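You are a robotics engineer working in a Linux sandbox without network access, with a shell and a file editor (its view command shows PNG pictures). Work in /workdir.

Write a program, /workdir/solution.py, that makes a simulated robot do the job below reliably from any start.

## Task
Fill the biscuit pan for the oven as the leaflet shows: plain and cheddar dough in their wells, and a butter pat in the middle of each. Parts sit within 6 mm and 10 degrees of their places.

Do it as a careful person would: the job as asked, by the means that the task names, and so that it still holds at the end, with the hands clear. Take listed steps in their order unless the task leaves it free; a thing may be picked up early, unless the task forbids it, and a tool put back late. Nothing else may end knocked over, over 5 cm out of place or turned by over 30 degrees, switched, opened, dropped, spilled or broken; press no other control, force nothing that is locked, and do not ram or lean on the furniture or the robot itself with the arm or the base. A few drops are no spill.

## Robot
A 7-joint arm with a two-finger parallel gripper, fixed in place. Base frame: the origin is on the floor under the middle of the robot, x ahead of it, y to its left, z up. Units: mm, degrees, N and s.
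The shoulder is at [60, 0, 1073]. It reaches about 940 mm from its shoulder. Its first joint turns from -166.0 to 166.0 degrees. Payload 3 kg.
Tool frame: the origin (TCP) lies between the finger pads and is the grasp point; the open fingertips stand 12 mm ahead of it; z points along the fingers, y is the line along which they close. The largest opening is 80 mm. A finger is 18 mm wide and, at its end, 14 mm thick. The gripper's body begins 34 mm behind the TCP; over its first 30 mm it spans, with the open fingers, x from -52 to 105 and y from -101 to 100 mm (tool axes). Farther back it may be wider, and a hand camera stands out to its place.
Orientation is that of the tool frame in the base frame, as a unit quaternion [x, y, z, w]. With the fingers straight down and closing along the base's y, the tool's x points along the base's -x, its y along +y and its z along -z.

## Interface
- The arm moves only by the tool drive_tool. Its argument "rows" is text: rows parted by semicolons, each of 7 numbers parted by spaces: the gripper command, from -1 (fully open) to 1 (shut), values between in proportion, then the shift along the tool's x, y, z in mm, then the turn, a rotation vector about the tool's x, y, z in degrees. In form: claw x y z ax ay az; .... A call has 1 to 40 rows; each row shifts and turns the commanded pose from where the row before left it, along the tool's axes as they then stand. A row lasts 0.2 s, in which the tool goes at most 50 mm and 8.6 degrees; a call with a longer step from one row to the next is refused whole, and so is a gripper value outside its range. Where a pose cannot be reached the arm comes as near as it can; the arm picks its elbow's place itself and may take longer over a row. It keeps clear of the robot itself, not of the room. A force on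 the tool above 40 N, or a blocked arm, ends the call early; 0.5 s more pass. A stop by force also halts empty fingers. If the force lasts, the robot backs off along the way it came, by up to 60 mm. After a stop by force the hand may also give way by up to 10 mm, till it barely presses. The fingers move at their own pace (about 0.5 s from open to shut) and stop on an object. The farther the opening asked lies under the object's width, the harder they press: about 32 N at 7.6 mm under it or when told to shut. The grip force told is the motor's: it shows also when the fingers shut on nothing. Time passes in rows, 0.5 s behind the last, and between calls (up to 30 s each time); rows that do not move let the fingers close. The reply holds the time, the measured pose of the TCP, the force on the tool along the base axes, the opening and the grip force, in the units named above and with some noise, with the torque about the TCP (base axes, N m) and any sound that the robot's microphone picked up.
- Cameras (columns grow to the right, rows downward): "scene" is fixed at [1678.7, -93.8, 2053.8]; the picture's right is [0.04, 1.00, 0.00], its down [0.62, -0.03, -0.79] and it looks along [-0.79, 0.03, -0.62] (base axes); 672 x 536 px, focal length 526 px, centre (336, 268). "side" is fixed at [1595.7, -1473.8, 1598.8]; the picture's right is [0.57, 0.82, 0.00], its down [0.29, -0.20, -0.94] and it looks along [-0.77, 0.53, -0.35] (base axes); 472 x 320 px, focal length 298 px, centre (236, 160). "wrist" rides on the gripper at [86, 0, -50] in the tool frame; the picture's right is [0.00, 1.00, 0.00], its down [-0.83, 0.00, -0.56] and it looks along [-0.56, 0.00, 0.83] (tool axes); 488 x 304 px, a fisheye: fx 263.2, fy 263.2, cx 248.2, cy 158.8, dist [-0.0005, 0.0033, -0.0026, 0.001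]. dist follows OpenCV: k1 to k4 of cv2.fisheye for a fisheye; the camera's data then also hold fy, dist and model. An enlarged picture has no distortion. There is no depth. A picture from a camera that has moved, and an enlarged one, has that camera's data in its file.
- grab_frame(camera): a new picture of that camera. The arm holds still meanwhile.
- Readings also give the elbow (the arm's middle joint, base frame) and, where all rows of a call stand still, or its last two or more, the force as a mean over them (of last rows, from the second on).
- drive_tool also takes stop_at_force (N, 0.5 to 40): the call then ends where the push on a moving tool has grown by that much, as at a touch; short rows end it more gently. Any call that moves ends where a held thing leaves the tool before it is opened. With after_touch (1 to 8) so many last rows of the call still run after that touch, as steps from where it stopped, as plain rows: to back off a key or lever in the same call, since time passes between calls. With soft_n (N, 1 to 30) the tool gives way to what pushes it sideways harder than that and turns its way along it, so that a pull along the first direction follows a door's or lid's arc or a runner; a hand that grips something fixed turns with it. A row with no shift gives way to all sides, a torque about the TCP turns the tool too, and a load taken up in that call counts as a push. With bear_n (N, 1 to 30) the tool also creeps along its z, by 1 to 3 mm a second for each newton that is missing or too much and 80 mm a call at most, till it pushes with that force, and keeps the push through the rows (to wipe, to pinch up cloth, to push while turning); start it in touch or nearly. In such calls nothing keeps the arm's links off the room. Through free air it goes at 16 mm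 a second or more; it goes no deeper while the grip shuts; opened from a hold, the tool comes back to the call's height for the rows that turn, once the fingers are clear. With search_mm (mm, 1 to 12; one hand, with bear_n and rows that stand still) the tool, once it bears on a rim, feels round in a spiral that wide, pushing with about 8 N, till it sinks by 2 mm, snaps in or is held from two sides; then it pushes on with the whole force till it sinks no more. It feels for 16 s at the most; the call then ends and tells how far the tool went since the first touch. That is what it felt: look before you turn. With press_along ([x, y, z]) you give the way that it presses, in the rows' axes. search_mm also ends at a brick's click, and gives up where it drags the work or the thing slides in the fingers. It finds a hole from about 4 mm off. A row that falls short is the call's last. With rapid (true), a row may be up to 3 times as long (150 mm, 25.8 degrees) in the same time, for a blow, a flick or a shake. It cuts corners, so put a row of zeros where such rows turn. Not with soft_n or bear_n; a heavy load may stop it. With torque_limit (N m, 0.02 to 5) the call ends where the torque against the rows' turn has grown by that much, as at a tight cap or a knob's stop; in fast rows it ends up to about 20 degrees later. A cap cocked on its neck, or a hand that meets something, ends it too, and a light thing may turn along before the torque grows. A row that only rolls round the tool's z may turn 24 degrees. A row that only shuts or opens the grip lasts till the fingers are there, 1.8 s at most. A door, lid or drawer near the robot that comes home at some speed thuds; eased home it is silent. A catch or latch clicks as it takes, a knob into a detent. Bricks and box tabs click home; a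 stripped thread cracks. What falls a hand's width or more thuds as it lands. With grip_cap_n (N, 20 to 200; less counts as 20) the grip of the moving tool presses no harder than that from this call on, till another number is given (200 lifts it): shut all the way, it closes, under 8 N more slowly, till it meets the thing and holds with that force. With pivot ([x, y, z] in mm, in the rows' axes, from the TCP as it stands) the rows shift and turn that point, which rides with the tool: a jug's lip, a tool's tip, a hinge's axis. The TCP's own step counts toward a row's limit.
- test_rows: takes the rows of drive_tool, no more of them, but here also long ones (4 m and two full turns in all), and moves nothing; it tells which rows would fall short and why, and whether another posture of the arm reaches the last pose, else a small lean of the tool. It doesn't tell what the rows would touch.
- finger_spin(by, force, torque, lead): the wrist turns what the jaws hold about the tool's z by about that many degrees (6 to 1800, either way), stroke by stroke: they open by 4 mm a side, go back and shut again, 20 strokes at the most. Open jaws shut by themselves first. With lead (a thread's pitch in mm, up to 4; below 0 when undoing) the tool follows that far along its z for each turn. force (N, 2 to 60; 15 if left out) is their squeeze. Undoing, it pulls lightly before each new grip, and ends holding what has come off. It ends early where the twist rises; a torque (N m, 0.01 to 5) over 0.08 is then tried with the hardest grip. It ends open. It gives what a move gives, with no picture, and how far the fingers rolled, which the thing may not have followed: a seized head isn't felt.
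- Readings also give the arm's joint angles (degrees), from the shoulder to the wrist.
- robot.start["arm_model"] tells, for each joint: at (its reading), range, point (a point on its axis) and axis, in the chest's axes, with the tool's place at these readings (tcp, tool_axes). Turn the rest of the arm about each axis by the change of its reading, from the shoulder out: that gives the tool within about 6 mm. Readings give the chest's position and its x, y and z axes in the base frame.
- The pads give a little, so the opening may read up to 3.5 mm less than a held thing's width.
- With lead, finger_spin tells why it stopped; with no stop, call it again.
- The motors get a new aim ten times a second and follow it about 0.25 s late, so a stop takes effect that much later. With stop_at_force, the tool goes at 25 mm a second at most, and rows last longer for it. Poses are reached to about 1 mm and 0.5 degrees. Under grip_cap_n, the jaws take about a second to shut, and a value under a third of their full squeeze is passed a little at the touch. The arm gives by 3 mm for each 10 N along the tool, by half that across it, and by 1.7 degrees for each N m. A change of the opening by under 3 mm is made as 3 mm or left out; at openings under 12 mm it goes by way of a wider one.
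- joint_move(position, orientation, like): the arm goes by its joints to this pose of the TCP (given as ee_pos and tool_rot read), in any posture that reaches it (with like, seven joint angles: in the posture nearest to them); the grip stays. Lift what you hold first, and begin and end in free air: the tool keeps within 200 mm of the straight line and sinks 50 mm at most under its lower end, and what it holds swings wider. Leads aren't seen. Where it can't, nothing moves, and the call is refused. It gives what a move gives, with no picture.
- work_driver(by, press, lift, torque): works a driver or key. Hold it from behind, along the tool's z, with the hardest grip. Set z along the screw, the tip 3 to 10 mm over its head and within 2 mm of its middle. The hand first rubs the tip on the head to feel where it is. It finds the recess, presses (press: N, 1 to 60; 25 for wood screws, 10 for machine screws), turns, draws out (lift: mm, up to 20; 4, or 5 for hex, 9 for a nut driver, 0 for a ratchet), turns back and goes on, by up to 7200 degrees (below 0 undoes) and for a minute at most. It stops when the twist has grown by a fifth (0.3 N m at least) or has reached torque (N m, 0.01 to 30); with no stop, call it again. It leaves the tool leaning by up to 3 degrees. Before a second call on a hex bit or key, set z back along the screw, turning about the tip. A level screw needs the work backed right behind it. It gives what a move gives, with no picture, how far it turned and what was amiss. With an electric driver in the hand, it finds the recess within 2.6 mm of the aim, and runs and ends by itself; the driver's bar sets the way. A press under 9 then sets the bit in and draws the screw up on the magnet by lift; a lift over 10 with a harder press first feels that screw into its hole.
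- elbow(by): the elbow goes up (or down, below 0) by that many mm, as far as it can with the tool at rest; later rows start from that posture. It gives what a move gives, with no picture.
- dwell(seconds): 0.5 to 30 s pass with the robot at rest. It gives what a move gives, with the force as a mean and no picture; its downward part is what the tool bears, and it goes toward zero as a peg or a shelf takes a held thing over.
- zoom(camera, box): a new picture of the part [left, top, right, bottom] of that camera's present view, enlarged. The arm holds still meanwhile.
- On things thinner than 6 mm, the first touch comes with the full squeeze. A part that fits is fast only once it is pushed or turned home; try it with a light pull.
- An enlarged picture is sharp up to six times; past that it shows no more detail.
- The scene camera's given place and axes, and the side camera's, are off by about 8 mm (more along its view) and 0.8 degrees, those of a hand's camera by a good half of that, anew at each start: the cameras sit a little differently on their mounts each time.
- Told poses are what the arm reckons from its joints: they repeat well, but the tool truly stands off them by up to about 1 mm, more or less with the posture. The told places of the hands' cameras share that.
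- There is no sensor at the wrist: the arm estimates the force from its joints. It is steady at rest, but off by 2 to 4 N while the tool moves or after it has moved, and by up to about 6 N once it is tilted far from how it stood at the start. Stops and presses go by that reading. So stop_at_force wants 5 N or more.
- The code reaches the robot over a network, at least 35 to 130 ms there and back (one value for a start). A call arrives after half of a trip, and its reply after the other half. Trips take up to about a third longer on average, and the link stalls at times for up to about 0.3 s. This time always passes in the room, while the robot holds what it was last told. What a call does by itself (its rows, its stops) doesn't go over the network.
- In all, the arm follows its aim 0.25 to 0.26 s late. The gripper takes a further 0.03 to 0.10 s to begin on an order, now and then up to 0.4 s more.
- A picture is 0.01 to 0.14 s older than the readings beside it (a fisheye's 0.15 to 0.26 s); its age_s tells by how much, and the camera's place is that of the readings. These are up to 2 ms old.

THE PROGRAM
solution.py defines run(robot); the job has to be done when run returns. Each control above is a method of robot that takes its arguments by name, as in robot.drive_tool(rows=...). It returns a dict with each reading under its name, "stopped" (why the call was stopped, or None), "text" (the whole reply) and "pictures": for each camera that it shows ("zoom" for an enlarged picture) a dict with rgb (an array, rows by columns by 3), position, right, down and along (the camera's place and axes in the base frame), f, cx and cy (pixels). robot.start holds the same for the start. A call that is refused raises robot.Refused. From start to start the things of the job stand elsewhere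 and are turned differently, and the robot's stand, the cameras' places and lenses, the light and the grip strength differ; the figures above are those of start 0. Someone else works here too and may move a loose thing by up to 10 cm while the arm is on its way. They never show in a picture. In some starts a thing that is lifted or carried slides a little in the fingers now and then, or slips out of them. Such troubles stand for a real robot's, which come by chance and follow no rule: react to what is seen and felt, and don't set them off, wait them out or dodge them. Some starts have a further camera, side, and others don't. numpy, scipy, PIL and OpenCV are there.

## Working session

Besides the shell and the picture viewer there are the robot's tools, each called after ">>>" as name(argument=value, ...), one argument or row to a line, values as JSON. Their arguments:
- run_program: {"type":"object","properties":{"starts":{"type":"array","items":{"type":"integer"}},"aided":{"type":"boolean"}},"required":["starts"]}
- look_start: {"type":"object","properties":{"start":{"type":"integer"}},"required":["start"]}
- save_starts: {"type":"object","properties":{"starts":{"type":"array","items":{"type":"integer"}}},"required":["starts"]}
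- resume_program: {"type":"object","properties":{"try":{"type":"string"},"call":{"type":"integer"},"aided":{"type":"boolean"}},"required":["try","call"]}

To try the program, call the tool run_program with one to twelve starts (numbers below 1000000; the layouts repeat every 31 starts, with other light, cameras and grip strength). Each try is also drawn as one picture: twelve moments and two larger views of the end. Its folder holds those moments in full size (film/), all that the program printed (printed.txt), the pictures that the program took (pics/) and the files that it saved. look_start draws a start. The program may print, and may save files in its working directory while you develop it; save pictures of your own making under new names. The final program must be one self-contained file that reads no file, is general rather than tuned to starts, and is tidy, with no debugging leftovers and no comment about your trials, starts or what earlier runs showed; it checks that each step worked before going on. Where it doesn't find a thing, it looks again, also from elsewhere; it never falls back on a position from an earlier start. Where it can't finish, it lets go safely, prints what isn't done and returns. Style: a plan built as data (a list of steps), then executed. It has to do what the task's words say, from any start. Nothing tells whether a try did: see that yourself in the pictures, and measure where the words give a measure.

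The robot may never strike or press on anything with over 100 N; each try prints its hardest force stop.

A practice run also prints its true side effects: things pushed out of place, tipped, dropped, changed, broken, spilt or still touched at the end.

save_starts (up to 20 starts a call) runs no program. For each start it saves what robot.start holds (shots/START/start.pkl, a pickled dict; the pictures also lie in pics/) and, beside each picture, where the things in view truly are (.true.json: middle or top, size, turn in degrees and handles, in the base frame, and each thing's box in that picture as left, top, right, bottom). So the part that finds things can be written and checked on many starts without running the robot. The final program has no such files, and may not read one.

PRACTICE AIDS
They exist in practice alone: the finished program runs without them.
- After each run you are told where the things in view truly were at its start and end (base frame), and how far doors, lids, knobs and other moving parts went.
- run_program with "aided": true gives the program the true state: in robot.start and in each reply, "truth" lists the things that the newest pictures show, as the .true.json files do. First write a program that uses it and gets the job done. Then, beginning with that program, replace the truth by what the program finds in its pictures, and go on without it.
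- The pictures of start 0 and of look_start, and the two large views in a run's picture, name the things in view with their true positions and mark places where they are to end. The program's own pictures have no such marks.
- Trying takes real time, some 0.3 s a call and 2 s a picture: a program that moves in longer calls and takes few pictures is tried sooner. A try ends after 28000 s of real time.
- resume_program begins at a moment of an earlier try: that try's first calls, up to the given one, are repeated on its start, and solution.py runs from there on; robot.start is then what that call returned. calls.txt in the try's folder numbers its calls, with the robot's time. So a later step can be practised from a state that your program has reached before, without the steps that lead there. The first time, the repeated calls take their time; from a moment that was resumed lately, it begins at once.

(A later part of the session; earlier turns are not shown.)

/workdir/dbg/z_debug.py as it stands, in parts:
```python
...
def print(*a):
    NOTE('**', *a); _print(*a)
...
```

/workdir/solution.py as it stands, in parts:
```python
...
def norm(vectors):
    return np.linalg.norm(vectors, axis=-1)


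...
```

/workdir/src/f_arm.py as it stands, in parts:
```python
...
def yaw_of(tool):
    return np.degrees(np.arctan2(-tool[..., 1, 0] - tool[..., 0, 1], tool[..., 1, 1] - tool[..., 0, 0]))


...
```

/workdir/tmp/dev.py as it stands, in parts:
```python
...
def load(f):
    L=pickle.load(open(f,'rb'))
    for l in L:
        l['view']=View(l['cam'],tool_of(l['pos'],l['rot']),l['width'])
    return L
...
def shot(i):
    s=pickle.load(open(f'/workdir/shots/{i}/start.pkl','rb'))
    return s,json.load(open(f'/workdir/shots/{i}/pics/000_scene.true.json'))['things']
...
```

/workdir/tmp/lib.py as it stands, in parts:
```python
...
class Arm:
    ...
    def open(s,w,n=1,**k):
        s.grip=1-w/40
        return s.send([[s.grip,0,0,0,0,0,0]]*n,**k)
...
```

>>> run_program(
  starts=[124,126,127,128,129,130,134,135,137,151],
  aided=true,
)

```text
start 124: the program ran to its end; ended at 833 s after 655 calls; force stops 0; side effects: none; picture: runs/024_start124/film.png
truly, at the start (base frame, mm): cast iron biscuit pan middle [470.0, 405.0, 748.0], turned 0.0 degrees; plain dough round middle [654.0, 262.0, 762.0], turned 87.0 degrees; butter pat middle [330.0, 363.0, 746.0], turned -176.0 degrees; plain dough round middle [724.0, 379.0, 762.0], turned -130.0 degrees; butter pat middle [267.0, 461.0, 753.0], turned 1.0 degrees; cheddar dough round middle [729.0, 258.0, 762.0], turned -12.0 degrees; butter pat middle [323.0, 488.0, 753.0], turned -1.0 degrees; plain dough round middle [724.0, 464.0, 762.0], turned -30.0 degrees; butter pat middle [267.0, 515.0, 753.0], turned 2.0 degrees; cheddar dough round middle [623.0, 346.0, 762.0], turned -175.0 degrees; butter pat middle [323.0, 542.0, 753.0], turned -3.0 degrees; plain dough round middle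 [639.0, 431.0, 762.0], turned -172.0 degrees; butter pat middle [267.0, 569.0, 753.0], turned 3.0 degrees; cheddar dough round middle [655.0, 555.0, 760.0], turned 105.0 degrees; butter pat middle [323.0, 596.0, 753.0], turned -4.0 degrees; butter slab middle [295.0, 515.0, 743.0], turned 0.0 degrees
truly, at the end (base frame, mm): cast iron biscuit pan middle [470.0, 405.0, 748.0], turned 0.0 degrees; plain dough round middle [470.0, 360.0, 759.0], turned 87.0 degrees; butter pat middle [470.0, 361.0, 779.0], turned 180.0 degrees; plain dough round middle [411.0, 394.0, 759.0], turned -131.0 degrees; butter pat middle [470.0, 428.0, 779.0], turned 0.0 degrees; cheddar dough round middle [412.0, 327.0, 759.0], turned 27.0 degrees; butter pat middle [411.0, 327.0, 779.0], turned 0.0 degrees; plain dough round middle [528.0, 394.0, 759.0], turned -30.0 degrees; butter pat middle [411.0, 395.0, 779.0], turned 0.0 degrees; cheddar dough round middle [470.0, 428.0, 759.0], turned 104.0 degrees; butter pat middle [469.0, 293.0, 779.0], turned 0.0 degrees; plain dough round middle [470.0, 293.0, 759.0], turned 106.0 degrees; butter pat middle [530.0, 327.0, 779.0], turned 0.0 degrees; cheddar dough round middle [529.0, 327.0, 759.0], turned 33.0 degrees; butter pat middle [529.0, 393.0, 779.0], turned 0.0 degrees; pastry board middle [682.0, 380.0, 744.0], turned 0.0 degrees
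survey 25 pan [470.  361.3] 90.1 n 14 leaflet [ 300. -132.]
plain for well 2: the piece isn't where it was
survey 89 pan [470.  361.2] 90.1 n 14 leaflet [ 300. -132.]
plain for well 4: stopped in row 4: the held thing left the tool; the commanded pose is now the measured one
survey 178 pan [470.2 361.3] 90.0 n 14 leaflet [ 300. -132.]
survey 655 pan [470.3 361. ] 90.1 n 14 leaflet [ 300. -132.]
The pan is filled.
calls 655 max grip 4.5 real 762 cpu 121

start 126: the program ran to its end; ended at 897 s after 718 calls; force stops 0; side effects: none; picture: runs/024_start126/film.png
truly, at the start (base frame, mm): cast iron biscuit pan middle [520.0, 404.0, 748.0], turned 0.0 degrees; plain dough round middle [677.0, 196.0, 759.0], turned -101.0 degrees; butter pat middle [371.0, 418.0, 753.0], turned -42.0 degrees; plain dough round middle [774.0, 379.0, 762.0], turned -130.0 degrees; butter pat middle [306.0, 449.0, 753.0], turned 4.0 degrees; cheddar dough round middle [787.0, 200.0, 759.0], turned -148.0 degrees; butter pat middle [360.0, 479.0, 753.0], turned 2.0 degrees; plain dough round middle [774.0, 464.0, 762.0], turned -30.0 degrees; butter pat middle [302.0, 502.0, 753.0], turned 6.0 degrees; cheddar dough round middle [580.0, 207.0, 754.0], turned 169.0 degrees; butter pat middle [357.0, 533.0, 753.0], turned 1.0 degrees; plain dough round middle [709.0, 593.0, 754.0], turned 6.0 degrees; butter pat middle [263.0, 564.0, 750.0], turned 2.0 degrees; cheddar dough round middle [690.0, 507.0, 762.0], turned 120.0 degrees; butter pat middle [353.0, 587.0, 753.0], turned 0.0 degrees; butter slab middle [330.0, 504.0, 743.0], turned 3.0 degrees
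truly, at the end (base frame, mm): cast iron biscuit pan middle [520.0, 404.0, 748.0], turned 0.0 degrees; plain dough round middle [520.0, 360.0, 759.0], turned -103.0 degrees; butter pat middle [460.0, 326.0, 779.0], turned 0.0 degrees; plain dough round middle [461.0, 393.0, 759.0], turned -137.0 degrees; butter pat middle [519.0, 291.0, 779.0], turned 0.0 degrees; cheddar dough round middle [461.0, 326.0, 759.0], turned 3.0 degrees; butter pat middle [461.0, 393.0, 779.0], turned 0.0 degrees; plain dough round middle [519.0, 291.0, 759.0], turned -108.0 degrees; butter pat middle [579.0, 324.0, 779.0], turned 0.0 degrees; cheddar dough round middle [519.0, 428.0, 759.0], turned 108.0 degrees; butter pat middle [519.0, 428.0, 779.0], turned 0.0 degrees; plain dough round middle [579.0, 393.0, 759.0], turned -55.0 degrees; butter pat middle [519.0, 359.0, 779.0], turned 0.0 degrees; cheddar dough round middle [579.0, 326.0, 759.0], turned 89.0 degrees; butter pat middle [579.0, 395.0, 779.0], turned 0.0 degrees; pastry board middle [732.0, 380.0, 744.0], turned 0.0 degrees
survey 25 pan [520.2 358.7] 90.0 n 14 leaflet [300.  12.]
plain for well 2: stopped in row 8: the held thing left the tool; the commanded pose is now the measured one
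survey 116 pan [520.1 358.7] 89.9 n 14 leaflet [300.  12.]
cheddar for well 5: stopped in row 6: the held thing left the tool; the commanded pose is now the measured one
survey 407 pan [520.1 358.8] 90.0 n 14 leaflet [300.  12.]
survey 718 pan [520.1 358.7] 89.9 n 14 leaflet [300.  12.]
The pan is filled.
calls 718 max grip 4.5 real 787 cpu 116

start 127: the program ran to its end; ended at 803 s after 675 calls; force stops 0; side effects: none; picture: runs/024_start127/film.png
truly, at the start (base frame, mm): cast iron biscuit pan middle [370.0, 354.0, 748.0], turned 0.0 degrees; plain dough round middle [596.0, 178.0, 760.0], turned -133.0 degrees; butter pat middle [197.0, 332.0, 746.0], turned -156.0 degrees; plain dough round middle [646.0, 537.0, 758.0], turned 180.0 degrees; butter pat middle [167.0, 411.0, 753.0], turned 1.0 degrees; cheddar dough round middle [408.0, 154.0, 754.0], turned -88.0 degrees; butter pat middle [223.0, 438.0, 753.0], turned -1.0 degrees; plain dough round middle [642.0, 410.0, 762.0], turned -7.0 degrees; butter pat middle [167.0, 465.0, 753.0], turned 2.0 degrees; cheddar dough round middle [591.0, 309.0, 762.0], turned -126.0 degrees; butter pat middle [223.0, 492.0, 753.0], turned -3.0 degrees; plain dough round middle [546.0, 398.0, 762.0], turned 67.0 degrees; butter pat middle [167.0, 519.0, 753.0], turned 3.0 degrees; cheddar dough round middle [560.0, 511.0, 762.0], turned 158.0 degrees; butter pat middle [223.0, 546.0, 753.0], turned -4.0 degrees; pastry board middle [585.0, 354.0, 744.0], turned -3.0 degrees
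truly, at the end (base frame, mm): cast iron biscuit pan middle [370.0, 354.0, 748.0], turned 0.0 degrees; plain dough round middle [370.0, 242.0, 759.0], turned -131.0 degrees; butter pat middle [370.0, 310.0, 779.0], turned 180.0 degrees; plain dough round middle [429.0, 345.0, 759.0], turned -179.0 degrees; butter pat middle [370.0, 378.0, 779.0], turned 0.0 degrees; cheddar dough round middle [311.0, 276.0, 759.0], turned 42.0 degrees; butter pat middle [311.0, 343.0, 779.0], turned 0.0 degrees; plain dough round middle [310.0, 344.0, 759.0], turned -8.0 degrees; butter pat middle [311.0, 276.0, 779.0], turned 0.0 degrees; cheddar dough round middle [370.0, 378.0, 759.0], turned -105.0 degrees; butter pat middle [428.0, 276.0, 779.0], turned 0.0 degrees; plain dough round middle [369.0, 310.0, 759.0], turned 66.0 degrees; butter pat middle [369.0, 243.0, 779.0], turned 0.0 degrees; cheddar dough round middle [429.0, 276.0, 759.0], turned -92.0 degrees; butter pat middle [429.0, 344.0, 779.0], turned 0.0 degrees; pastry board middle [585.0, 354.0, 744.0], turned -3.0 degrees
survey 25 pan [369.6 309.9] 89.9 n 14 leaflet [292. -42.]
cheddar for well 5: no piece can be taken
survey 347 pan [369.7 309.9] 89.9 n 14 leaflet [288. -42.]
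survey 675 pan [369.5 310. ] 89.9 n 14 leaflet [288. -42.]
The pan is filled.
calls 675 max grip 2.7 real 709 cpu 93

start 128: the program ran to its end; ended at 827 s after 646 calls; force stops 0; side effects: none; picture: runs/024_start128/film.png
truly, at the start (base frame, mm): cast iron biscuit pan middle [374.0, 358.0, 748.0], turned -1.0 degrees; plain dough round middle [547.0, 228.0, 762.0], turned 179.0 degrees; butter pat middle [204.0, 315.0, 746.0], turned 16.0 degrees; plain dough round middle [549.0, 300.0, 762.0], turned -3.0 degrees; butter pat middle [159.0, 415.0, 753.0], turned 3.0 degrees; cheddar dough round middle [631.0, 269.0, 762.0], turned -81.0 degrees; butter pat middle [214.0, 444.0, 753.0], turned 1.0 degrees; plain dough round middle [638.0, 486.0, 762.0], turned 5.0 degrees; butter pat middle [157.0, 469.0, 753.0], turned 4.0 degrees; cheddar dough round middle [624.0, 179.0, 760.0], turned 145.0 degrees; butter pat middle [212.0, 498.0, 753.0], turned 0.0 degrees; plain dough round middle [549.0, 398.0, 762.0], turned 69.0 degrees; butter pat middle [155.0, 523.0, 753.0], turned 5.0 degrees; cheddar dough round middle [551.0, 498.0, 762.0], turned 50.0 degrees; butter pat middle [210.0, 552.0, 753.0], turned -2.0 degrees; pastry board middle [591.0, 355.0, 744.0], turned -1.0 degrees
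truly, at the end (base frame, mm): cast iron biscuit pan middle [374.0, 358.0, 748.0], turned -1.0 degrees; plain dough round middle [431.0, 346.0, 759.0], turned -142.0 degrees; butter pat middle [371.0, 313.0, 779.0], turned -1.0 degrees; plain dough round middle [369.0, 245.0, 759.0], turned -5.0 degrees; butter pat middle [313.0, 280.0, 779.0], turned -1.0 degrees; cheddar dough round middle [373.0, 380.0, 759.0], turned -176.0 degrees; butter pat middle [314.0, 348.0, 779.0], turned -1.0 degrees; plain dough round middle [371.0, 313.0, 759.0], turned 4.0 degrees; butter pat middle [371.0, 245.0, 779.0], turned -1.0 degrees; cheddar dough round middle [430.0, 277.0, 759.0], turned 64.0 degrees; butter pat middle [373.0, 380.0, 779.0], turned -1.0 degrees; plain dough round middle [313.0, 349.0, 759.0], turned 68.0 degrees; butter pat middle [430.0, 278.0, 779.0], turned -2.0 degrees; cheddar dough round middle [313.0, 281.0, 759.0], turned -11.0 degrees; butter pat middle [431.0, 345.0, 779.0], turned -1.0 degrees; pastry board middle [590.0, 355.0, 744.0], turned -1.0 degrees
survey 25 pan [371.8 313.3] 88.6 n 14 leaflet [304. -78.]
plain for well 0: stopped in row 5: the held thing left the tool; the commanded pose is now the measured one
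survey 77 pan [371.7 313.2] 88.7 n 14 leaflet [304. -78.]
cheddar for well 1: stopped in row 13: the held thing left the tool; the commanded pose is now the measured one
survey 269 pan [371.9 313.3] 88.7 n 14 leaflet [304. -78.]
survey 646 pan [371.7 313.4] 88.6 n 14 leaflet [304. -78.]
The pan is filled.
calls 646 max grip 4.5 real 759 cpu 121

start 129: the program ran to its end; ended at 708 s after 549 calls; force stops 0; side effects: none; picture: runs/024_start129/film.png
truly, at the start (base frame, mm): cast iron biscuit pan middle [370.0, 355.0, 748.0], turned 0.0 degrees; plain dough round middle [527.0, 280.0, 762.0], turned 1.0 degrees; butter pat middle [233.0, 277.0, 746.0], turned -170.0 degrees; plain dough round middle [624.0, 330.0, 762.0], turned -130.0 degrees; butter pat middle [166.0, 356.0, 751.0], turned -28.0 degrees; cheddar dough round middle [624.0, 244.0, 762.0], turned -80.0 degrees; butter pat middle [223.0, 438.0, 753.0], turned -1.0 degrees; plain dough round middle [612.0, 435.0, 762.0], turned 27.0 degrees; butter pat middle [167.0, 465.0, 753.0], turned 2.0 degrees; cheddar dough round middle [520.0, 461.0, 762.0], turned -169.0 degrees; butter pat middle [223.0, 492.0, 753.0], turned -3.0 degrees; plain dough round middle [620.0, 145.0, 759.0], turned 114.0 degrees; butter pat middle [167.0, 519.0, 753.0], turned 3.0 degrees; cheddar dough round middle [537.0, 537.0, 754.0], turned 177.0 degrees; butter pat middle [223.0, 546.0, 753.0], turned -4.0 degrees; pastry board middle [582.0, 330.0, 744.0], turned 0.0 degrees
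truly, at the end (base frame, mm): cast iron biscuit pan middle [370.0, 355.0, 748.0], turned 0.0 degrees; plain dough round middle [369.0, 310.0, 759.0], turned 2.0 degrees; butter pat middle [370.0, 311.0, 779.0], turned 180.0 degrees; plain dough round middle [370.0, 243.0, 759.0], turned -141.0 degrees; butter pat middle [371.0, 377.0, 779.0], turned 0.0 degrees; cheddar dough round middle [430.0, 276.0, 759.0], turned 40.0 degrees; butter pat middle [312.0, 346.0, 779.0], turned -1.0 degrees; plain dough round middle [311.0, 344.0, 759.0], turned 28.0 degrees; butter pat middle [371.0, 242.0, 779.0], turned 0.0 degrees; cheddar dough round middle [370.0, 377.0, 759.0], turned -148.0 degrees; butter pat middle [430.0, 276.0, 779.0], turned 0.0 degrees; plain dough round middle [429.0, 344.0, 759.0], turned 97.0 degrees; butter pat middle [429.0, 344.0, 779.0], turned 0.0 degrees; cheddar dough round middle [312.0, 277.0, 759.0], turned 117.0 degrees; butter pat middle [311.0, 276.0, 779.0], turned 0.0 degrees; pastry board middle [582.0, 330.0, 744.0], turned 0.0 degrees
survey 25 pan [370.7 310.4] 90.0 n 14 leaflet [308. -42.]
survey 549 pan [370.7 310.4] 90.0 n 14 leaflet [308. -42.]
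The pan is filled.
calls 549 max grip 4.3 real 614 cpu 76

start 130: the program ran to its end; ended at 833 s after 661 calls; force stops 0; side effects: none; picture: runs/024_start130/film.png
truly, at the start (base frame, mm): cast iron biscuit pan middle [618.0, -117.0, 748.0], turned -45.0 degrees; plain dough round middle [596.0, -376.0, 760.0], turned -26.0 degrees; butter pat middle [478.0, -21.0, 746.0], turned -78.0 degrees; plain dough round middle [780.0, -314.0, 762.0], turned -175.0 degrees; butter pat middle [501.0, 84.0, 753.0], turned -43.0 degrees; cheddar dough round middle [720.0, -374.0, 762.0], turned -125.0 degrees; butter pat middle [560.0, 65.0, 753.0], turned -45.0 degrees; plain dough round middle [878.0, -236.0, 762.0], turned 20.0 degrees; butter pat middle [538.0, 123.0, 753.0], turned -42.0 degrees; cheddar dough round middle [691.0, -285.0, 762.0], turned -25.0 degrees; butter pat middle [597.0, 104.0, 753.0], turned -46.0 degrees; plain dough round middle [751.0, -225.0, 762.0], turned 25.0 degrees; butter pat middle [576.0, 162.0, 753.0], turned -40.0 degrees; cheddar dough round middle [865.0, -118.0, 754.0], turned 1.0 degrees; butter pat middle [635.0, 143.0, 753.0], turned -47.0 degrees; butter slab middle [558.0, 104.0, 743.0], turned -44.0 degrees
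truly, at the end (base frame, mm): cast iron biscuit pan middle [618.0, -117.0, 748.0], turned -45.0 degrees; plain dough round middle [540.0, -197.0, 759.0], turned -28.0 degrees; butter pat middle [589.0, -148.0, 779.0], turned -45.0 degrees; plain dough round middle [570.0, -82.0, 759.0], turned -170.0 degrees; butter pat middle [521.0, -130.0, 779.0], turned -45.0 degrees; cheddar dough round middle [521.0, -131.0, 759.0], turned 171.0 degrees; butter pat middle [635.0, -101.0, 779.0], turned -45.0 degrees; plain dough round middle [650.0, -165.0, 759.0], turned -32.0 degrees; butter pat middle [539.0, -196.0, 779.0], turned -45.0 degrees; cheddar dough round middle [634.0, -101.0, 759.0], turned -120.0 degrees; butter pat middle [570.0, -82.0, 779.0], turned -45.0 degrees; plain dough round middle [588.0, -149.0, 759.0], turned 20.0 degrees; butter pat middle [604.0, -213.0, 779.0], turned -44.0 degrees; cheddar dough round middle [605.0, -213.0, 759.0], turned -94.0 degrees; butter pat middle [652.0, -166.0, 779.0], turned -45.0 degrees; pastry board middle [751.0, -284.0, 744.0], turned -45.0 degrees
survey 25 pan [ 587.9 -148.8] 45.0 n 14 leaflet [304. -30.]
plain for well 6: stopped in row 8: the held thing left the tool; the commanded pose is now the measured one
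survey 189 pan [ 588.  -149.1] 45.0 n 14 leaflet [304. -30.]
plain for well 6: stopped in row 7: the held thing left the tool; the commanded pose is now the measured one
survey 278 pan [ 588.  -148.9] 45.0 n 14 leaflet [304. -30.]
survey 661 pan [ 588.1 -148.8] 44.9 n 14 leaflet [304. -30.]
The pan is filled.
calls 661 max grip 4.0 real 756 cpu 117

start 134: the program ran to its end; ended at 930 s after 769 calls; force stops 0; side effects: none; picture: runs/024_start134/film.png
truly, at the start (base frame, mm): cast iron biscuit pan middle [520.0, 405.0, 748.0], turned 0.0 degrees; plain dough round middle [763.0, 222.0, 761.0], turned -98.0 degrees; butter pat middle [360.0, 368.0, 746.0], turned 50.0 degrees; plain dough round middle [708.0, 357.0, 762.0], turned 92.0 degrees; butter pat middle [311.0, 439.0, 753.0], turned 176.0 degrees; cheddar dough round middle [780.0, 310.0, 762.0], turned -82.0 degrees; butter pat middle [373.0, 488.0, 753.0], turned -1.0 degrees; plain dough round middle [785.0, 480.0, 762.0], turned -32.0 degrees; butter pat middle [317.0, 515.0, 753.0], turned 2.0 degrees; cheddar dough round middle [692.0, 239.0, 762.0], turned 175.0 degrees; butter pat middle [373.0, 542.0, 753.0], turned -3.0 degrees; plain dough round middle [699.0, 440.0, 762.0], turned 68.0 degrees; butter pat middle [289.0, 568.0, 752.0], turned 69.0 degrees; cheddar dough round middle [739.0, 574.0, 760.0], turned -79.0 degrees; butter pat middle [373.0, 596.0, 753.0], turned -4.0 degrees
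truly, at the end (base frame, mm): cast iron biscuit pan middle [520.0, 404.0, 748.0], turned 0.0 degrees; plain dough round middle [520.0, 292.0, 759.0], turned -94.0 degrees; butter pat middle [521.0, 360.0, 779.0], turned 89.0 degrees; plain dough round middle [520.0, 359.0, 759.0], turned 93.0 degrees; butter pat middle [460.0, 393.0, 779.0], turned -180.0 degrees; cheddar dough round middle [520.0, 428.0, 759.0], turned -162.0 degrees; butter pat middle [462.0, 325.0, 779.0], turned 0.0 degrees; plain dough round middle [580.0, 394.0, 759.0], turned -72.0 degrees; butter pat middle [522.0, 292.0, 779.0], turned 0.0 degrees; cheddar dough round middle [461.0, 326.0, 759.0], turned -65.0 degrees; butter pat middle [579.0, 326.0, 779.0], turned 0.0 degrees; plain dough round middle [461.0, 394.0, 759.0], turned 68.0 degrees; butter pat middle [523.0, 427.0, 779.0], turned 91.0 degrees; cheddar dough round middle [579.0, 326.0, 759.0], turned 36.0 degrees; butter pat middle [580.0, 394.0, 779.0], turned 0.0 degrees; pastry board middle [740.0, 396.0, 744.0], turned -2.0 degrees
survey 25 pan [520.4 359.6] 90.0 n 14 leaflet [304. -72.]
cheddar for well 5: the piece isn't where it was
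survey 368 pan [520.4 359.6] 90.0 n 14 leaflet [304. -72.]
survey 769 pan [520.4 359.5] 90.0 n 14 leaflet [304. -72.]
The pan is filled.
calls 769 max grip 3.1 real 794 cpu 102

start 135: the program ran to its end; ended at 378 s after 292 calls; force stops 0; side effects: none; picture: runs/024_start135/film.png
truly, at the start (base frame, mm): cast iron biscuit pan middle [520.0, 354.0, 748.0], turned 0.0 degrees; plain dough round middle [693.0, 216.0, 762.0], turned -179.0 degrees; butter pat middle [348.0, 367.0, 753.0], turned 164.0 degrees; plain dough round middle [775.0, 344.0, 762.0], turned -129.0 degrees; butter pat middle [303.0, 404.0, 753.0], turned 0.0 degrees; cheddar dough round middle [781.0, 192.0, 762.0], turned -114.0 degrees; butter pat middle [359.0, 430.0, 753.0], turned -2.0 degrees; plain dough round middle [774.0, 429.0, 762.0], turned -29.0 degrees; butter pat middle [303.0, 458.0, 753.0], turned 1.0 degrees; cheddar dough round middle [692.0, 301.0, 762.0], turned 21.0 degrees; butter pat middle [360.0, 484.0, 753.0], turned -3.0 degrees; plain dough round middle [690.0, 386.0, 762.0], turned 71.0 degrees; butter pat middle [317.0, 528.0, 753.0], turned 53.0 degrees; cheddar dough round middle [766.0, 527.0, 759.0], turned 159.0 degrees; butter pat middle [395.0, 553.0, 750.0], turned 12.0 degrees
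truly, at the end (base frame, mm): cast iron biscuit pan middle [520.0, 354.0, 748.0], turned 0.0 degrees; plain dough round middle [693.0, 216.0, 762.0], turned -179.0 degrees; butter pat middle [348.0, 367.0, 753.0], turned 164.0 degrees; plain dough round middle [775.0, 344.0, 762.0], turned -129.0 degrees; butter pat middle [303.0, 404.0, 753.0], turned 0.0 degrees; cheddar dough round middle [781.0, 192.0, 762.0], turned -114.0 degrees; butter pat middle [359.0, 430.0, 753.0], turned -2.0 degrees; plain dough round middle [774.0, 429.0, 762.0], turned -29.0 degrees; butter pat middle [303.0, 458.0, 753.0], turned 1.0 degrees; cheddar dough round middle [692.0, 301.0, 762.0], turned 21.0 degrees; butter pat middle [360.0, 484.0, 753.0], turned -3.0 degrees; plain dough round middle [690.0, 386.0, 762.0], turned 71.0 degrees; butter pat middle [317.0, 528.0, 753.0], turned 53.0 degrees; cheddar dough round middle [766.0, 527.0, 759.0], turned 159.0 degrees; butter pat middle [395.0, 553.0, 750.0], turned 12.0 degrees
plain for well 0: the arm ends 72 mm and 0 degrees off its goal
plain for well 0: the arm ends 67 mm and 0 degrees off its goal
plain for well 0: the pan isn't to be seen
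plain for well 0: the pan isn't to be seen
plain for well 0: the arm ends 67 mm and 0 degrees off its goal
plain for well 0: the arm ends 67 mm and 0 degrees off its goal
plain for well 2: the arm ends 67 mm and 0 degrees off its goal
plain for well 2: the pan isn't to be seen
plain for well 2: the arm ends 67 mm and 0 degrees off its goal
plain for well 2: the arm ends 67 mm and 0 degrees off its goal
plain for well 2: the pan isn't to be seen
plain for well 2: the pan isn't to be seen
Not done: plain for well 0; plain for well 2; plain for well 4; plain for well 6; cheddar for well 1; cheddar for well 3; cheddar for well 5; butter for well 0; butter for well 1; butter for well 2; butter for well 3; butter for well 4; butter for well 5; butter for well 6
calls 292 max grip 0.3 real 278 cpu 9

start 137: the program ran to its end; ended at 1103 s after 796 calls; force stops 0; side effects: none; picture: runs/024_start137/film.png
truly, at the start (base frame, mm): cast iron biscuit pan middle [548.0, -46.0, 748.0], turned -45.0 degrees; plain dough round middle [534.0, -289.0, 762.0], turned 58.0 degrees; butter pat middle [465.0, 78.0, 753.0], turned -45.0 degrees; plain dough round middle [710.0, -244.0, 762.0], turned -175.0 degrees; butter pat middle [444.0, 137.0, 753.0], turned -44.0 degrees; cheddar dough round middle [623.0, -337.0, 762.0], turned -33.0 degrees; butter pat middle [503.0, 117.0, 753.0], turned -46.0 degrees; plain dough round middle [770.0, -184.0, 762.0], turned -75.0 degrees; butter pat middle [482.0, 175.0, 753.0], turned -43.0 degrees; cheddar dough round middle [853.0, -88.0, 754.0], turned -106.0 degrees; butter pat middle [541.0, 155.0, 753.0], turned -48.0 degrees; plain dough round middle [725.0, -85.0, 762.0], turned 27.0 degrees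; butter pat middle [619.0, 281.0, 746.0], turned 19.0 degrees; cheddar dough round middle [790.0, -293.0, 760.0], turned 48.0 degrees; butter pat middle [579.0, 193.0, 753.0], turned -49.0 degrees
truly, at the end (base frame, mm): cast iron biscuit pan middle [548.0, -46.0, 748.0], turned -45.0 degrees; plain dough round middle [517.0, -78.0, 759.0], turned 63.0 degrees; butter pat middle [499.0, -12.0, 779.0], turned -45.0 degrees; plain dough round middle [468.0, -126.0, 759.0], turned 170.0 degrees; butter pat middle [564.0, -30.0, 779.0], turned -45.0 degrees; cheddar dough round middle [563.0, -30.0, 759.0], turned -122.0 degrees; butter pat middle [516.0, -79.0, 779.0], turned -45.0 degrees; plain dough round middle [582.0, -96.0, 759.0], turned -60.0 degrees; butter pat middle [468.0, -126.0, 779.0], turned -45.0 degrees; cheddar dough round middle [450.0, -60.0, 759.0], turned -139.0 degrees; butter pat middle [450.0, -59.0, 779.0], turned -45.0 degrees; plain dough round middle [499.0, -12.0, 759.0], turned 22.0 degrees; butter pat middle [619.0, 281.0, 746.0], turned 19.0 degrees; cheddar dough round middle [532.0, -141.0, 759.0], turned -36.0 degrees; butter pat middle [534.0, -141.0, 779.0], turned -45.0 degrees; pastry board middle [680.0, -214.0, 744.0], turned -45.0 degrees
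survey 25 pan [516.1 -77.7] 44.9 n 14 leaflet [316. -66.]
cheddar for well 5: stopped in row 11: the held thing left the tool; the commanded pose is now the measured one
survey 334 pan [516.1 -77.6] 45.0 n 14 leaflet [316. -60.]
butter for well 6: no piece can be taken
survey 598 pan [516.  -77.6] 45.0 n 14 leaflet [312. -66.]
butter for well 6: the arm ends 19 mm and 2 degrees off its goal
survey 623 pan [515.7 -77.7] 44.9 n 14 leaflet [312. -66.]
butter for well 6: the arm ends 17 mm and 2 degrees off its goal
survey 648 pan [515.6 -77.6] 44.9 n 14 leaflet [312. -66.]
survey 672 pan [515.7 -77.7] 45.0 n 14 leaflet [312. -66.]
butter for well 6: the arm ends 18 mm and 2 degrees off its goal
survey 697 pan [515.6 -77.6] 45.0 n 14 leaflet [312. -66.]
butter for well 6: the arm ends 18 mm and 2 degrees off its goal
survey 722 pan [515.7 -77.6] 45.0 n 14 leaflet [312. -66.]
butter for well 6: the arm ends 17 mm and 2 degrees off its goal
survey 747 pan [515.5 -77.5] 44.9 n 14 leaflet [312. -66.]
butter for well 6: the arm ends 16 mm and 2 degrees off its goal
survey 772 pan [515.6 -77.6] 45.0 n 14 leaflet [312. -66.]
survey 796 pan [515.6 -77.7] 44.9 n 14 leaflet [312. -66.]
Not done: butter for well 6
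calls 796 max grip 3.4 real 975 cpu 196

start 151: the program ran to its end; ended at 869 s after 738 calls; force stops 0; side effects: none; picture: runs/024_start151/film.png
truly, at the start (base frame, mm): cast iron biscuit pan middle [520.0, 405.0, 748.0], turned 0.0 degrees; plain dough round middle [673.0, 490.0, 762.0], turned -6.0 degrees; butter pat middle [369.0, 373.0, 746.0], turned -105.0 degrees; plain dough round middle [711.0, 395.0, 762.0], turned -111.0 degrees; cheddar dough round middle [573.0, 199.0, 754.0], turned -171.0 degrees; plain dough round middle [782.0, 490.0, 762.0], turned -112.0 degrees; cheddar dough round middle [766.0, 286.0, 762.0], turned -75.0 degrees; plain dough round middle [771.0, 202.0, 760.0], turned 5.0 degrees; cheddar dough round middle [688.0, 585.0, 754.0], turned 108.0 degrees
truly, at the end (base frame, mm): cast iron biscuit pan middle [520.0, 405.0, 748.0], turned 0.0 degrees; plain dough round middle [461.0, 393.0, 759.0], turned -7.0 degrees; butter pat middle [519.0, 359.0, 779.0], turned -90.0 degrees; plain dough round middle [519.0, 359.0, 759.0], turned -111.0 degrees; butter pat middle [461.0, 392.0, 779.0], turned 0.0 degrees; cheddar dough round middle [461.0, 325.0, 759.0], turned -51.0 degrees; butter pat middle [461.0, 325.0, 779.0], turned 0.0 degrees; plain dough round middle [578.0, 394.0, 759.0], turned -152.0 degrees; butter pat middle [519.0, 426.0, 779.0], turned 0.0 degrees; cheddar dough round middle [520.0, 427.0, 759.0], turned -155.0 degrees; butter pat middle [579.0, 325.0, 779.0], turned 0.0 degrees; plain dough round middle [520.0, 292.0, 759.0], turned 9.0 degrees; butter pat middle [520.0, 292.0, 779.0], turned 0.0 degrees; cheddar dough round middle [578.0, 325.0, 759.0],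 turned 37.0 degrees; butter pat middle [578.0, 395.0, 779.0], turned 0.0 degrees; pastry board middle [732.0, 380.0, 744.0], turned 0.0 degrees
survey 25 pan [520.1 359. ] 90.0 n 14 leaflet [296. -54.]
survey 738 pan [520. 359.] 90.0 n 14 leaflet [296. -54.]
The pan is filled.
calls 738 max grip 2.8 real 734 cpu 77
```

```bash
cd /workdir && for r in 124 126 128 130 137; do echo == $r; grep -B3 -A3 "left the tool" runs/024_start$r/notes.txt | cut -c1-130 | grep -v "^--" | grep -v "left the tool" ; done; python3 - <<'E'
exec(open('/workdir/tmp/dev.py').read())
L=load('/workdir/runs/024_start135/log.pkl')
for l in L[:24]: print(l['n'],l['tag'],np.round(l['pos']),round(yaw_of(l['view'].tool)))
s,T=shot(11); print(s['chest position'], s['joint angles'])
E
```

```text
== 124
plain for well 4 t 198.8
   inspect 129 True [643.2 487.5 761.5] err [ 0.2  1.5 -0.5] tilt 0/0
   inspect 134 True [643.1 487.4 761.5] err [ 0.1  1.4 -0.5] tilt 0/0
** survey 178 pan [470.2 361.3] 90.0 n 14 leaflet [ 300. -132.]
   inspect 181 True [643.5 487.4 761.5] err [ 0.5  1.4 -0.5] tilt 0/0
   inspect 186 True [643.5 487.4 761.5] err [ 0.5  1.4 -0.5] tilt 0/0
== 126
   inspect 66 True [774.3 377.8 761.5] err [ 0.3 -1.2 -0.5] tilt 0/0
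   inspect 71 True [774.3 377.7 761.5] err [ 0.3 -1.3 -0.5] tilt 0/0
   took 87 lean 12 cost 12 [-2.4 -0.  11.4] w 53.4 F 2.6
** survey 116 pan [520.1 358.7] 89.9 n 14 leaflet [300.  12.]
   inspect 119 True [774.4 378.5 761.5] err [ 0.4 -1.5 -0.5] tilt 0/0
   inspect 124 True [774.6 378.5 761.5] err [ 0.6 -1.5 -0.5] tilt 0/0
cheddar for well 5 t 479.4
   inspect 361 True [690.5 505.4 761.5] err [ 0.5 -1.6 -0.5] tilt 0/0
   inspect 366 True [691.1 505.1 761.5] err [ 1.1 -1.9 -0.5] tilt 0/0
** survey 407 pan [520.1 358.8] 90.0 n 14 leaflet [300.  12.]
   inspect 410 True [692.  504.8 761.5] err [ 1.  -1.2 -0.5] tilt 0/0
   inspect 415 True [692.2 504.8 761.5] err [ 1.2 -1.2 -0.5] tilt 0/0
== 128
** survey 25 pan [371.8 313.3] 88.6 n 14 leaflet [304. -78.]
   inspect 31 True [548.4 397.1 761.5] err [-0.6 -0.9 -0.5] tilt 0/0
   inspect 36 True [548.6 397.2 761.5] err [-0.4 -0.8 -0.5] tilt 0/0
** survey 77 pan [371.7 313.2] 88.7 n 14 leaflet [304. -78.]
   inspect 80 True [636.7 485.6 761.5] err [-1.3 -0.4 -0.5] tilt 0/0
   inspect 85 True [637.1 486.  761.5] err [-0.9 -0.  -0.5] tilt 0/0
   inspect 219 True [630.5 267.9 761.5] err [-0.5 -1.1 -0.5] tilt 0/0
   inspect 224 True [630.8 268.2 761.5] err [-0.2 -0.8 -0.5] tilt 0/0
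   took 240 lean 0 cost 26 [ 4. -0. 10.] w 53.8 F 3.6
** survey 269 pan [371.9 313.3] 88.7 n 14 leaflet [304. -78.]
   inspect 272 True [630.5 267.4 761.5] err [-0.5 -0.6 -0.5] tilt 0/0
   inspect 277 True [630.6 267.4 761.5] err [-0.4 -0.6 -0.5] tilt 0/0
== 130
   inspect 136 True [ 879.2 -237.2  761.5] err [ 1.2 -1.2 -0.5] tilt 0/0
   inspect 141 True [ 879.2 -237.2  761.5] err [ 1.2 -1.2 -0.5] tilt 0/0
   took 160 lean 22 cost 31 [-4.7 -0.  11.7] w 53.7 F 3.2
** survey 189 pan [ 588.  -149.1] 45.0 n 14 leaflet [304. -30.]
   inspect 192 True [ 879.6 -237.9  761.5] err [ 0.6 -0.9 -0.5] tilt 0/0
   inspect 197 True [ 879.6 -237.8  761.5] err [ 0.6 -0.8 -0.5] tilt 0/0
   inspect 228 True [ 752.3 -225.6  761.5] err [ 0.3 -0.6 -0.5] tilt 0/0
   inspect 233 True [ 752.3 -225.5  761.5] err [ 0.3 -0.5 -0.5] tilt 0/0
   took 252 lean 0 cost 9 [ 0. -0. 10.] w 52.8 F 3.4
** survey 278 pan [ 588.  -148.9] 45.0 n 14 leaflet [304. -30.]
cheddar for well 1 t 378.4
   inspect 281 True [ 691.7 -285.7  761.5] err [ 0.7 -0.7 -0.5] tilt 0/0
== 137
   inspect 284 True [ 789.2 -293.4  760.2] err [-0.8 -0.4  0.2] tilt 17/17
   inspect 289 True [ 789.4 -293.3  760.2] err [-0.6 -0.3  0.2] tilt 17/17
   took 308 lean 12 cost 38 [ 6.3  0.  10.6] w 53.6 F 1.7
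** survey 334 pan [516.1 -77.6] 45.0 n 14 leaflet [316. -60.]
butter for well 0 t 421.4
   inspect 337 True [502.7 116.7 754. ] err [-0.3 -0.3  1. ] tilt 0/0 yaw -0.2
3 survey [551. 236. 980.] 94
5 survey [ 212.  413. 1037.] 70
8 survey [503. 245. 979.] 88
10 survey [493. 310. 871.] 0
12 survey [638. 188. 938.] 0
14 survey [596. 329. 971.] 0
18 survey [548. 236. 979.] 92
20 survey [ 212.  414. 1039.] 70
23 survey [504. 245. 980.] 88
25 survey [488. 309. 872.] -2
27 survey [629. 185. 939.] -2
29 survey [592. 327. 972.] -2
33 survey [548. 236. 979.] 92
35 survey [ 211.  413. 1039.] 70
38 survey [548. 234. 980.] 91
40 survey [ 443.  219. 1038.] 30
43 survey [551. 236. 980.] 94
45 survey [ 493.  -78. 1037.] -10
48 survey [552. 235. 978.] 94
50 survey [ 345. -339. 1037.] -50
53 survey [550. 236. 980.] 94
56 survey [543. 235. 980.] 92
58 survey [ 210.  413. 1037.] 70
61 survey [549. 235. 979.] 92
[0.1, -0.1, 1072.9] [24.3, -39.9, 1.4, 153.8, 1.0, 66.1, 25.0]
```

View /workdir/runs/024_start135/film.png

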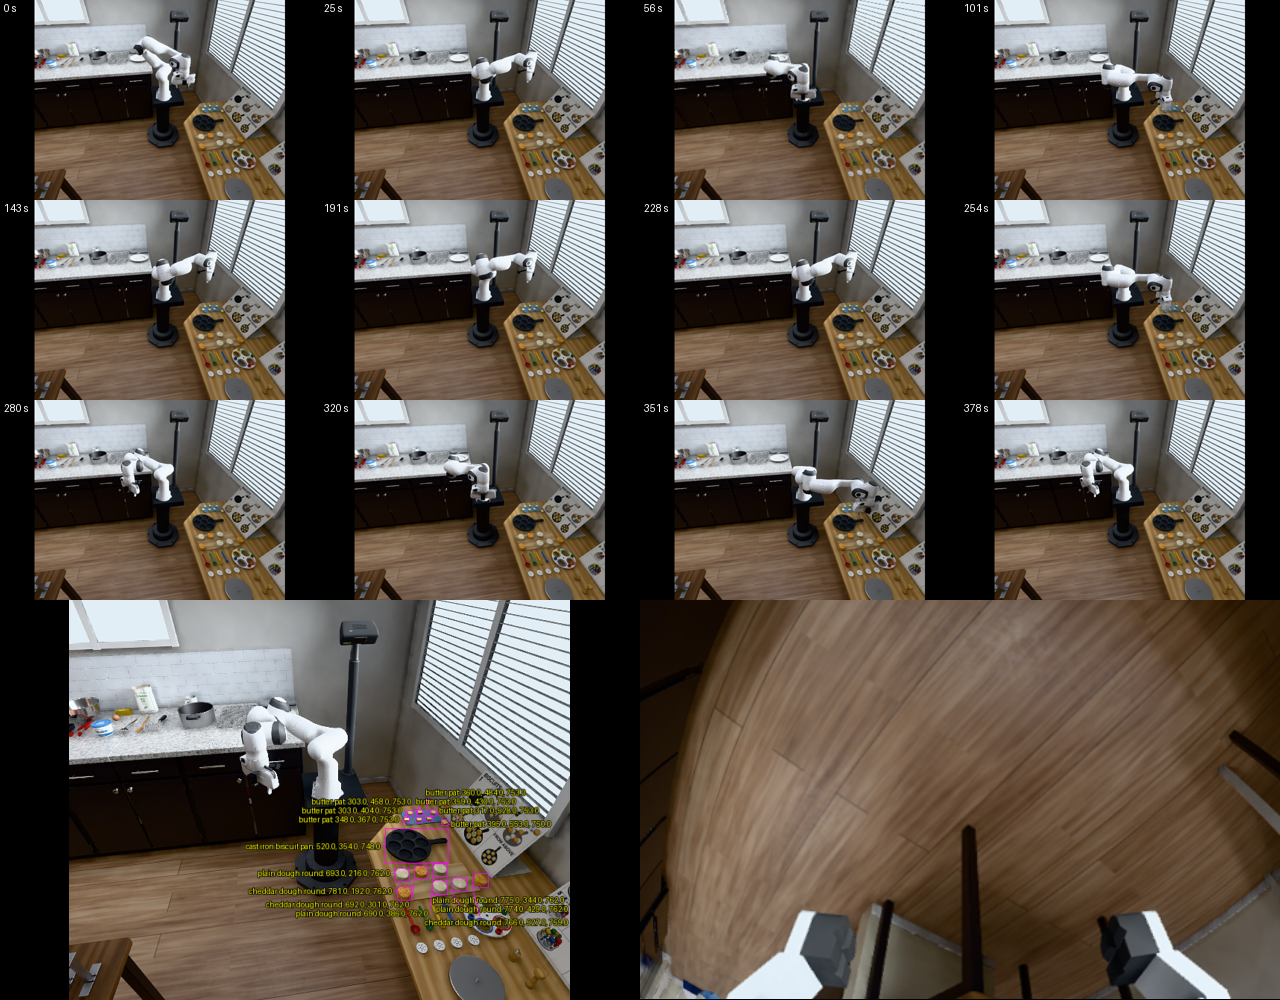

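```bash
cd /workdir && sed -n '84,93p' runs/024_start126/calls.txt; cat src/*.py > solution.py; cat >> solution.py <<'E'

def run(robot):
    s = robot.start
    print(s['text'][:700])
    for k in range(2):
        r = robot.dwell(seconds=0.5); print(r['ee_pos'], r['width'], r['grasp_force'], r['force'])
    r = robot.grab_frame(camera='wrist')
    print([(t['name'], t['centre'], t['tilt']) for t in r['truth'] if norm(np.subtract(t['centre'], r['ee_pos'])) < 90], r['ee_pos'], r['tool_rot'])
E
```

```text
84 121.8 s drive_tool
85 123.0 s drive_tool
86 123.8 s drive_tool
87 125.7 s drive_tool
88 128.0 s drive_tool
89 130.4 s drive_tool
90 134.7 s drive_tool
91 135.7 s drive_tool
92 137.4 s drive_tool
93 141.6 s drive_tool
```

>>> resume_program(
  try="024_start126",
  call=88,
  aided=true,
)

```text
start 126: the program crashed; ended at 130 s after 3 calls; force stops 0; side effects: bp round1 is still touched; picture: runs/025_start126/film.png
truly, at the start (base frame, mm): cast iron biscuit pan middle [520.0, 404.0, 748.0], turned 0.0 degrees; plain dough round middle [677.0, 196.0, 759.0], turned -101.0 degrees; butter pat middle [371.0, 418.0, 753.0], turned -42.0 degrees; plain dough round middle [774.0, 379.0, 762.0], turned -130.0 degrees; butter pat middle [306.0, 449.0, 753.0], turned 4.0 degrees; cheddar dough round middle [787.0, 200.0, 759.0], turned -148.0 degrees; butter pat middle [360.0, 479.0, 753.0], turned 2.0 degrees; plain dough round middle [774.0, 464.0, 762.0], turned -30.0 degrees; butter pat middle [302.0, 502.0, 753.0], turned 6.0 degrees; cheddar dough round middle [580.0, 207.0, 754.0], turned 169.0 degrees; butter pat middle [357.0, 533.0, 753.0], turned 1.0 degrees; plain dough round middle [709.0, 593.0, 754.0], turned 6.0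 degrees; butter pat middle [263.0, 564.0, 750.0], turned 2.0 degrees; cheddar dough round middle [690.0, 507.0, 762.0], turned 120.0 degrees; butter pat middle [353.0, 587.0, 753.0], turned 0.0 degrees; butter slab middle [330.0, 504.0, 743.0], turned 3.0 degrees
truly, at the end (base frame, mm): cast iron biscuit pan middle [520.0, 404.0, 748.0], turned 0.0 degrees; plain dough round middle [520.0, 360.0, 759.0], turned -103.0 degrees; butter pat middle [371.0, 418.0, 753.0], turned -42.0 degrees; plain dough round middle [512.0, 392.0, 813.0], turned -135.0 degrees; butter pat middle [306.0, 449.0, 753.0], turned 4.0 degrees; cheddar dough round middle [787.0, 199.0, 759.0], turned -148.0 degrees; plain dough round middle [774.0, 464.0, 762.0], turned -30.0 degrees; cheddar dough round middle [580.0, 207.0, 754.0], turned 169.0 degrees; butter pat middle [357.0, 533.0, 753.0], turned 1.0 degrees; plain dough round middle [709.0, 593.0, 754.0], turned 6.0 degrees; butter pat middle [263.0, 564.0, 750.0], turned 2.0 degrees; cheddar dough round middle [690.0, 507.0, 762.0], turned 120.0 degrees; butter pat middle [353.0, 587.0, 753.0], turned 0.0 degrees; butter slab middle [330.0, 504.0, 743.0], turned 3.0 degrees; pastry board middle [732.0, 380.0, 744.0], turned 0.0 degrees; leaflet middle [515.0, 750.0, 873.0], turned -4.0 degrees
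t: 128.0
ee_pos: [511.8, 391.3, 825.8]
tool_rot: [0.989, 0.101, 0.104, -0.011]
force: [-0.3, -0.8, 1.5]
torque: [0.08, -0.04, 0.05]
width: 53.1
grasp_force: 1.6
joint angles: [38.9, 28.0, 1.3, 123.5, -19.4, 19.0, -133.7]
elbow: [230.8, 140.1, 1313.0]
joints allow a turn about the tool's z of: [310.0, -100.0]
chest position: [-0.1, -0.1, 1073.0]
chest axes: [[1.0, 0.0001, 0.0], [-0.0001, 1.0, 0.0], [0.0, 0.0, 1.0]]
stopped in row 8: the held thing left the tool; the commanded pose is now the measured one
[512.0, 391.3, 825.6] 53.1 1.5 [-0.4, -0.6, 1.6]
[512.0, 391.3, 825.6] 53.1 1.3 [-0.3, -0.7, 1.6]
Traceback (most recent call last):
  File "solution.py", line 1329, in run
    print([(t['name'], t['centre'], t['tilt']) for t in r['truth'] if norm(np.subtract(t['centre'], r['ee_pos'])) < 90], r['ee_pos'], r['tool_rot'])
                                                                                                    ~^^^^^^^^^^
KeyError: 'ee_pos'
```

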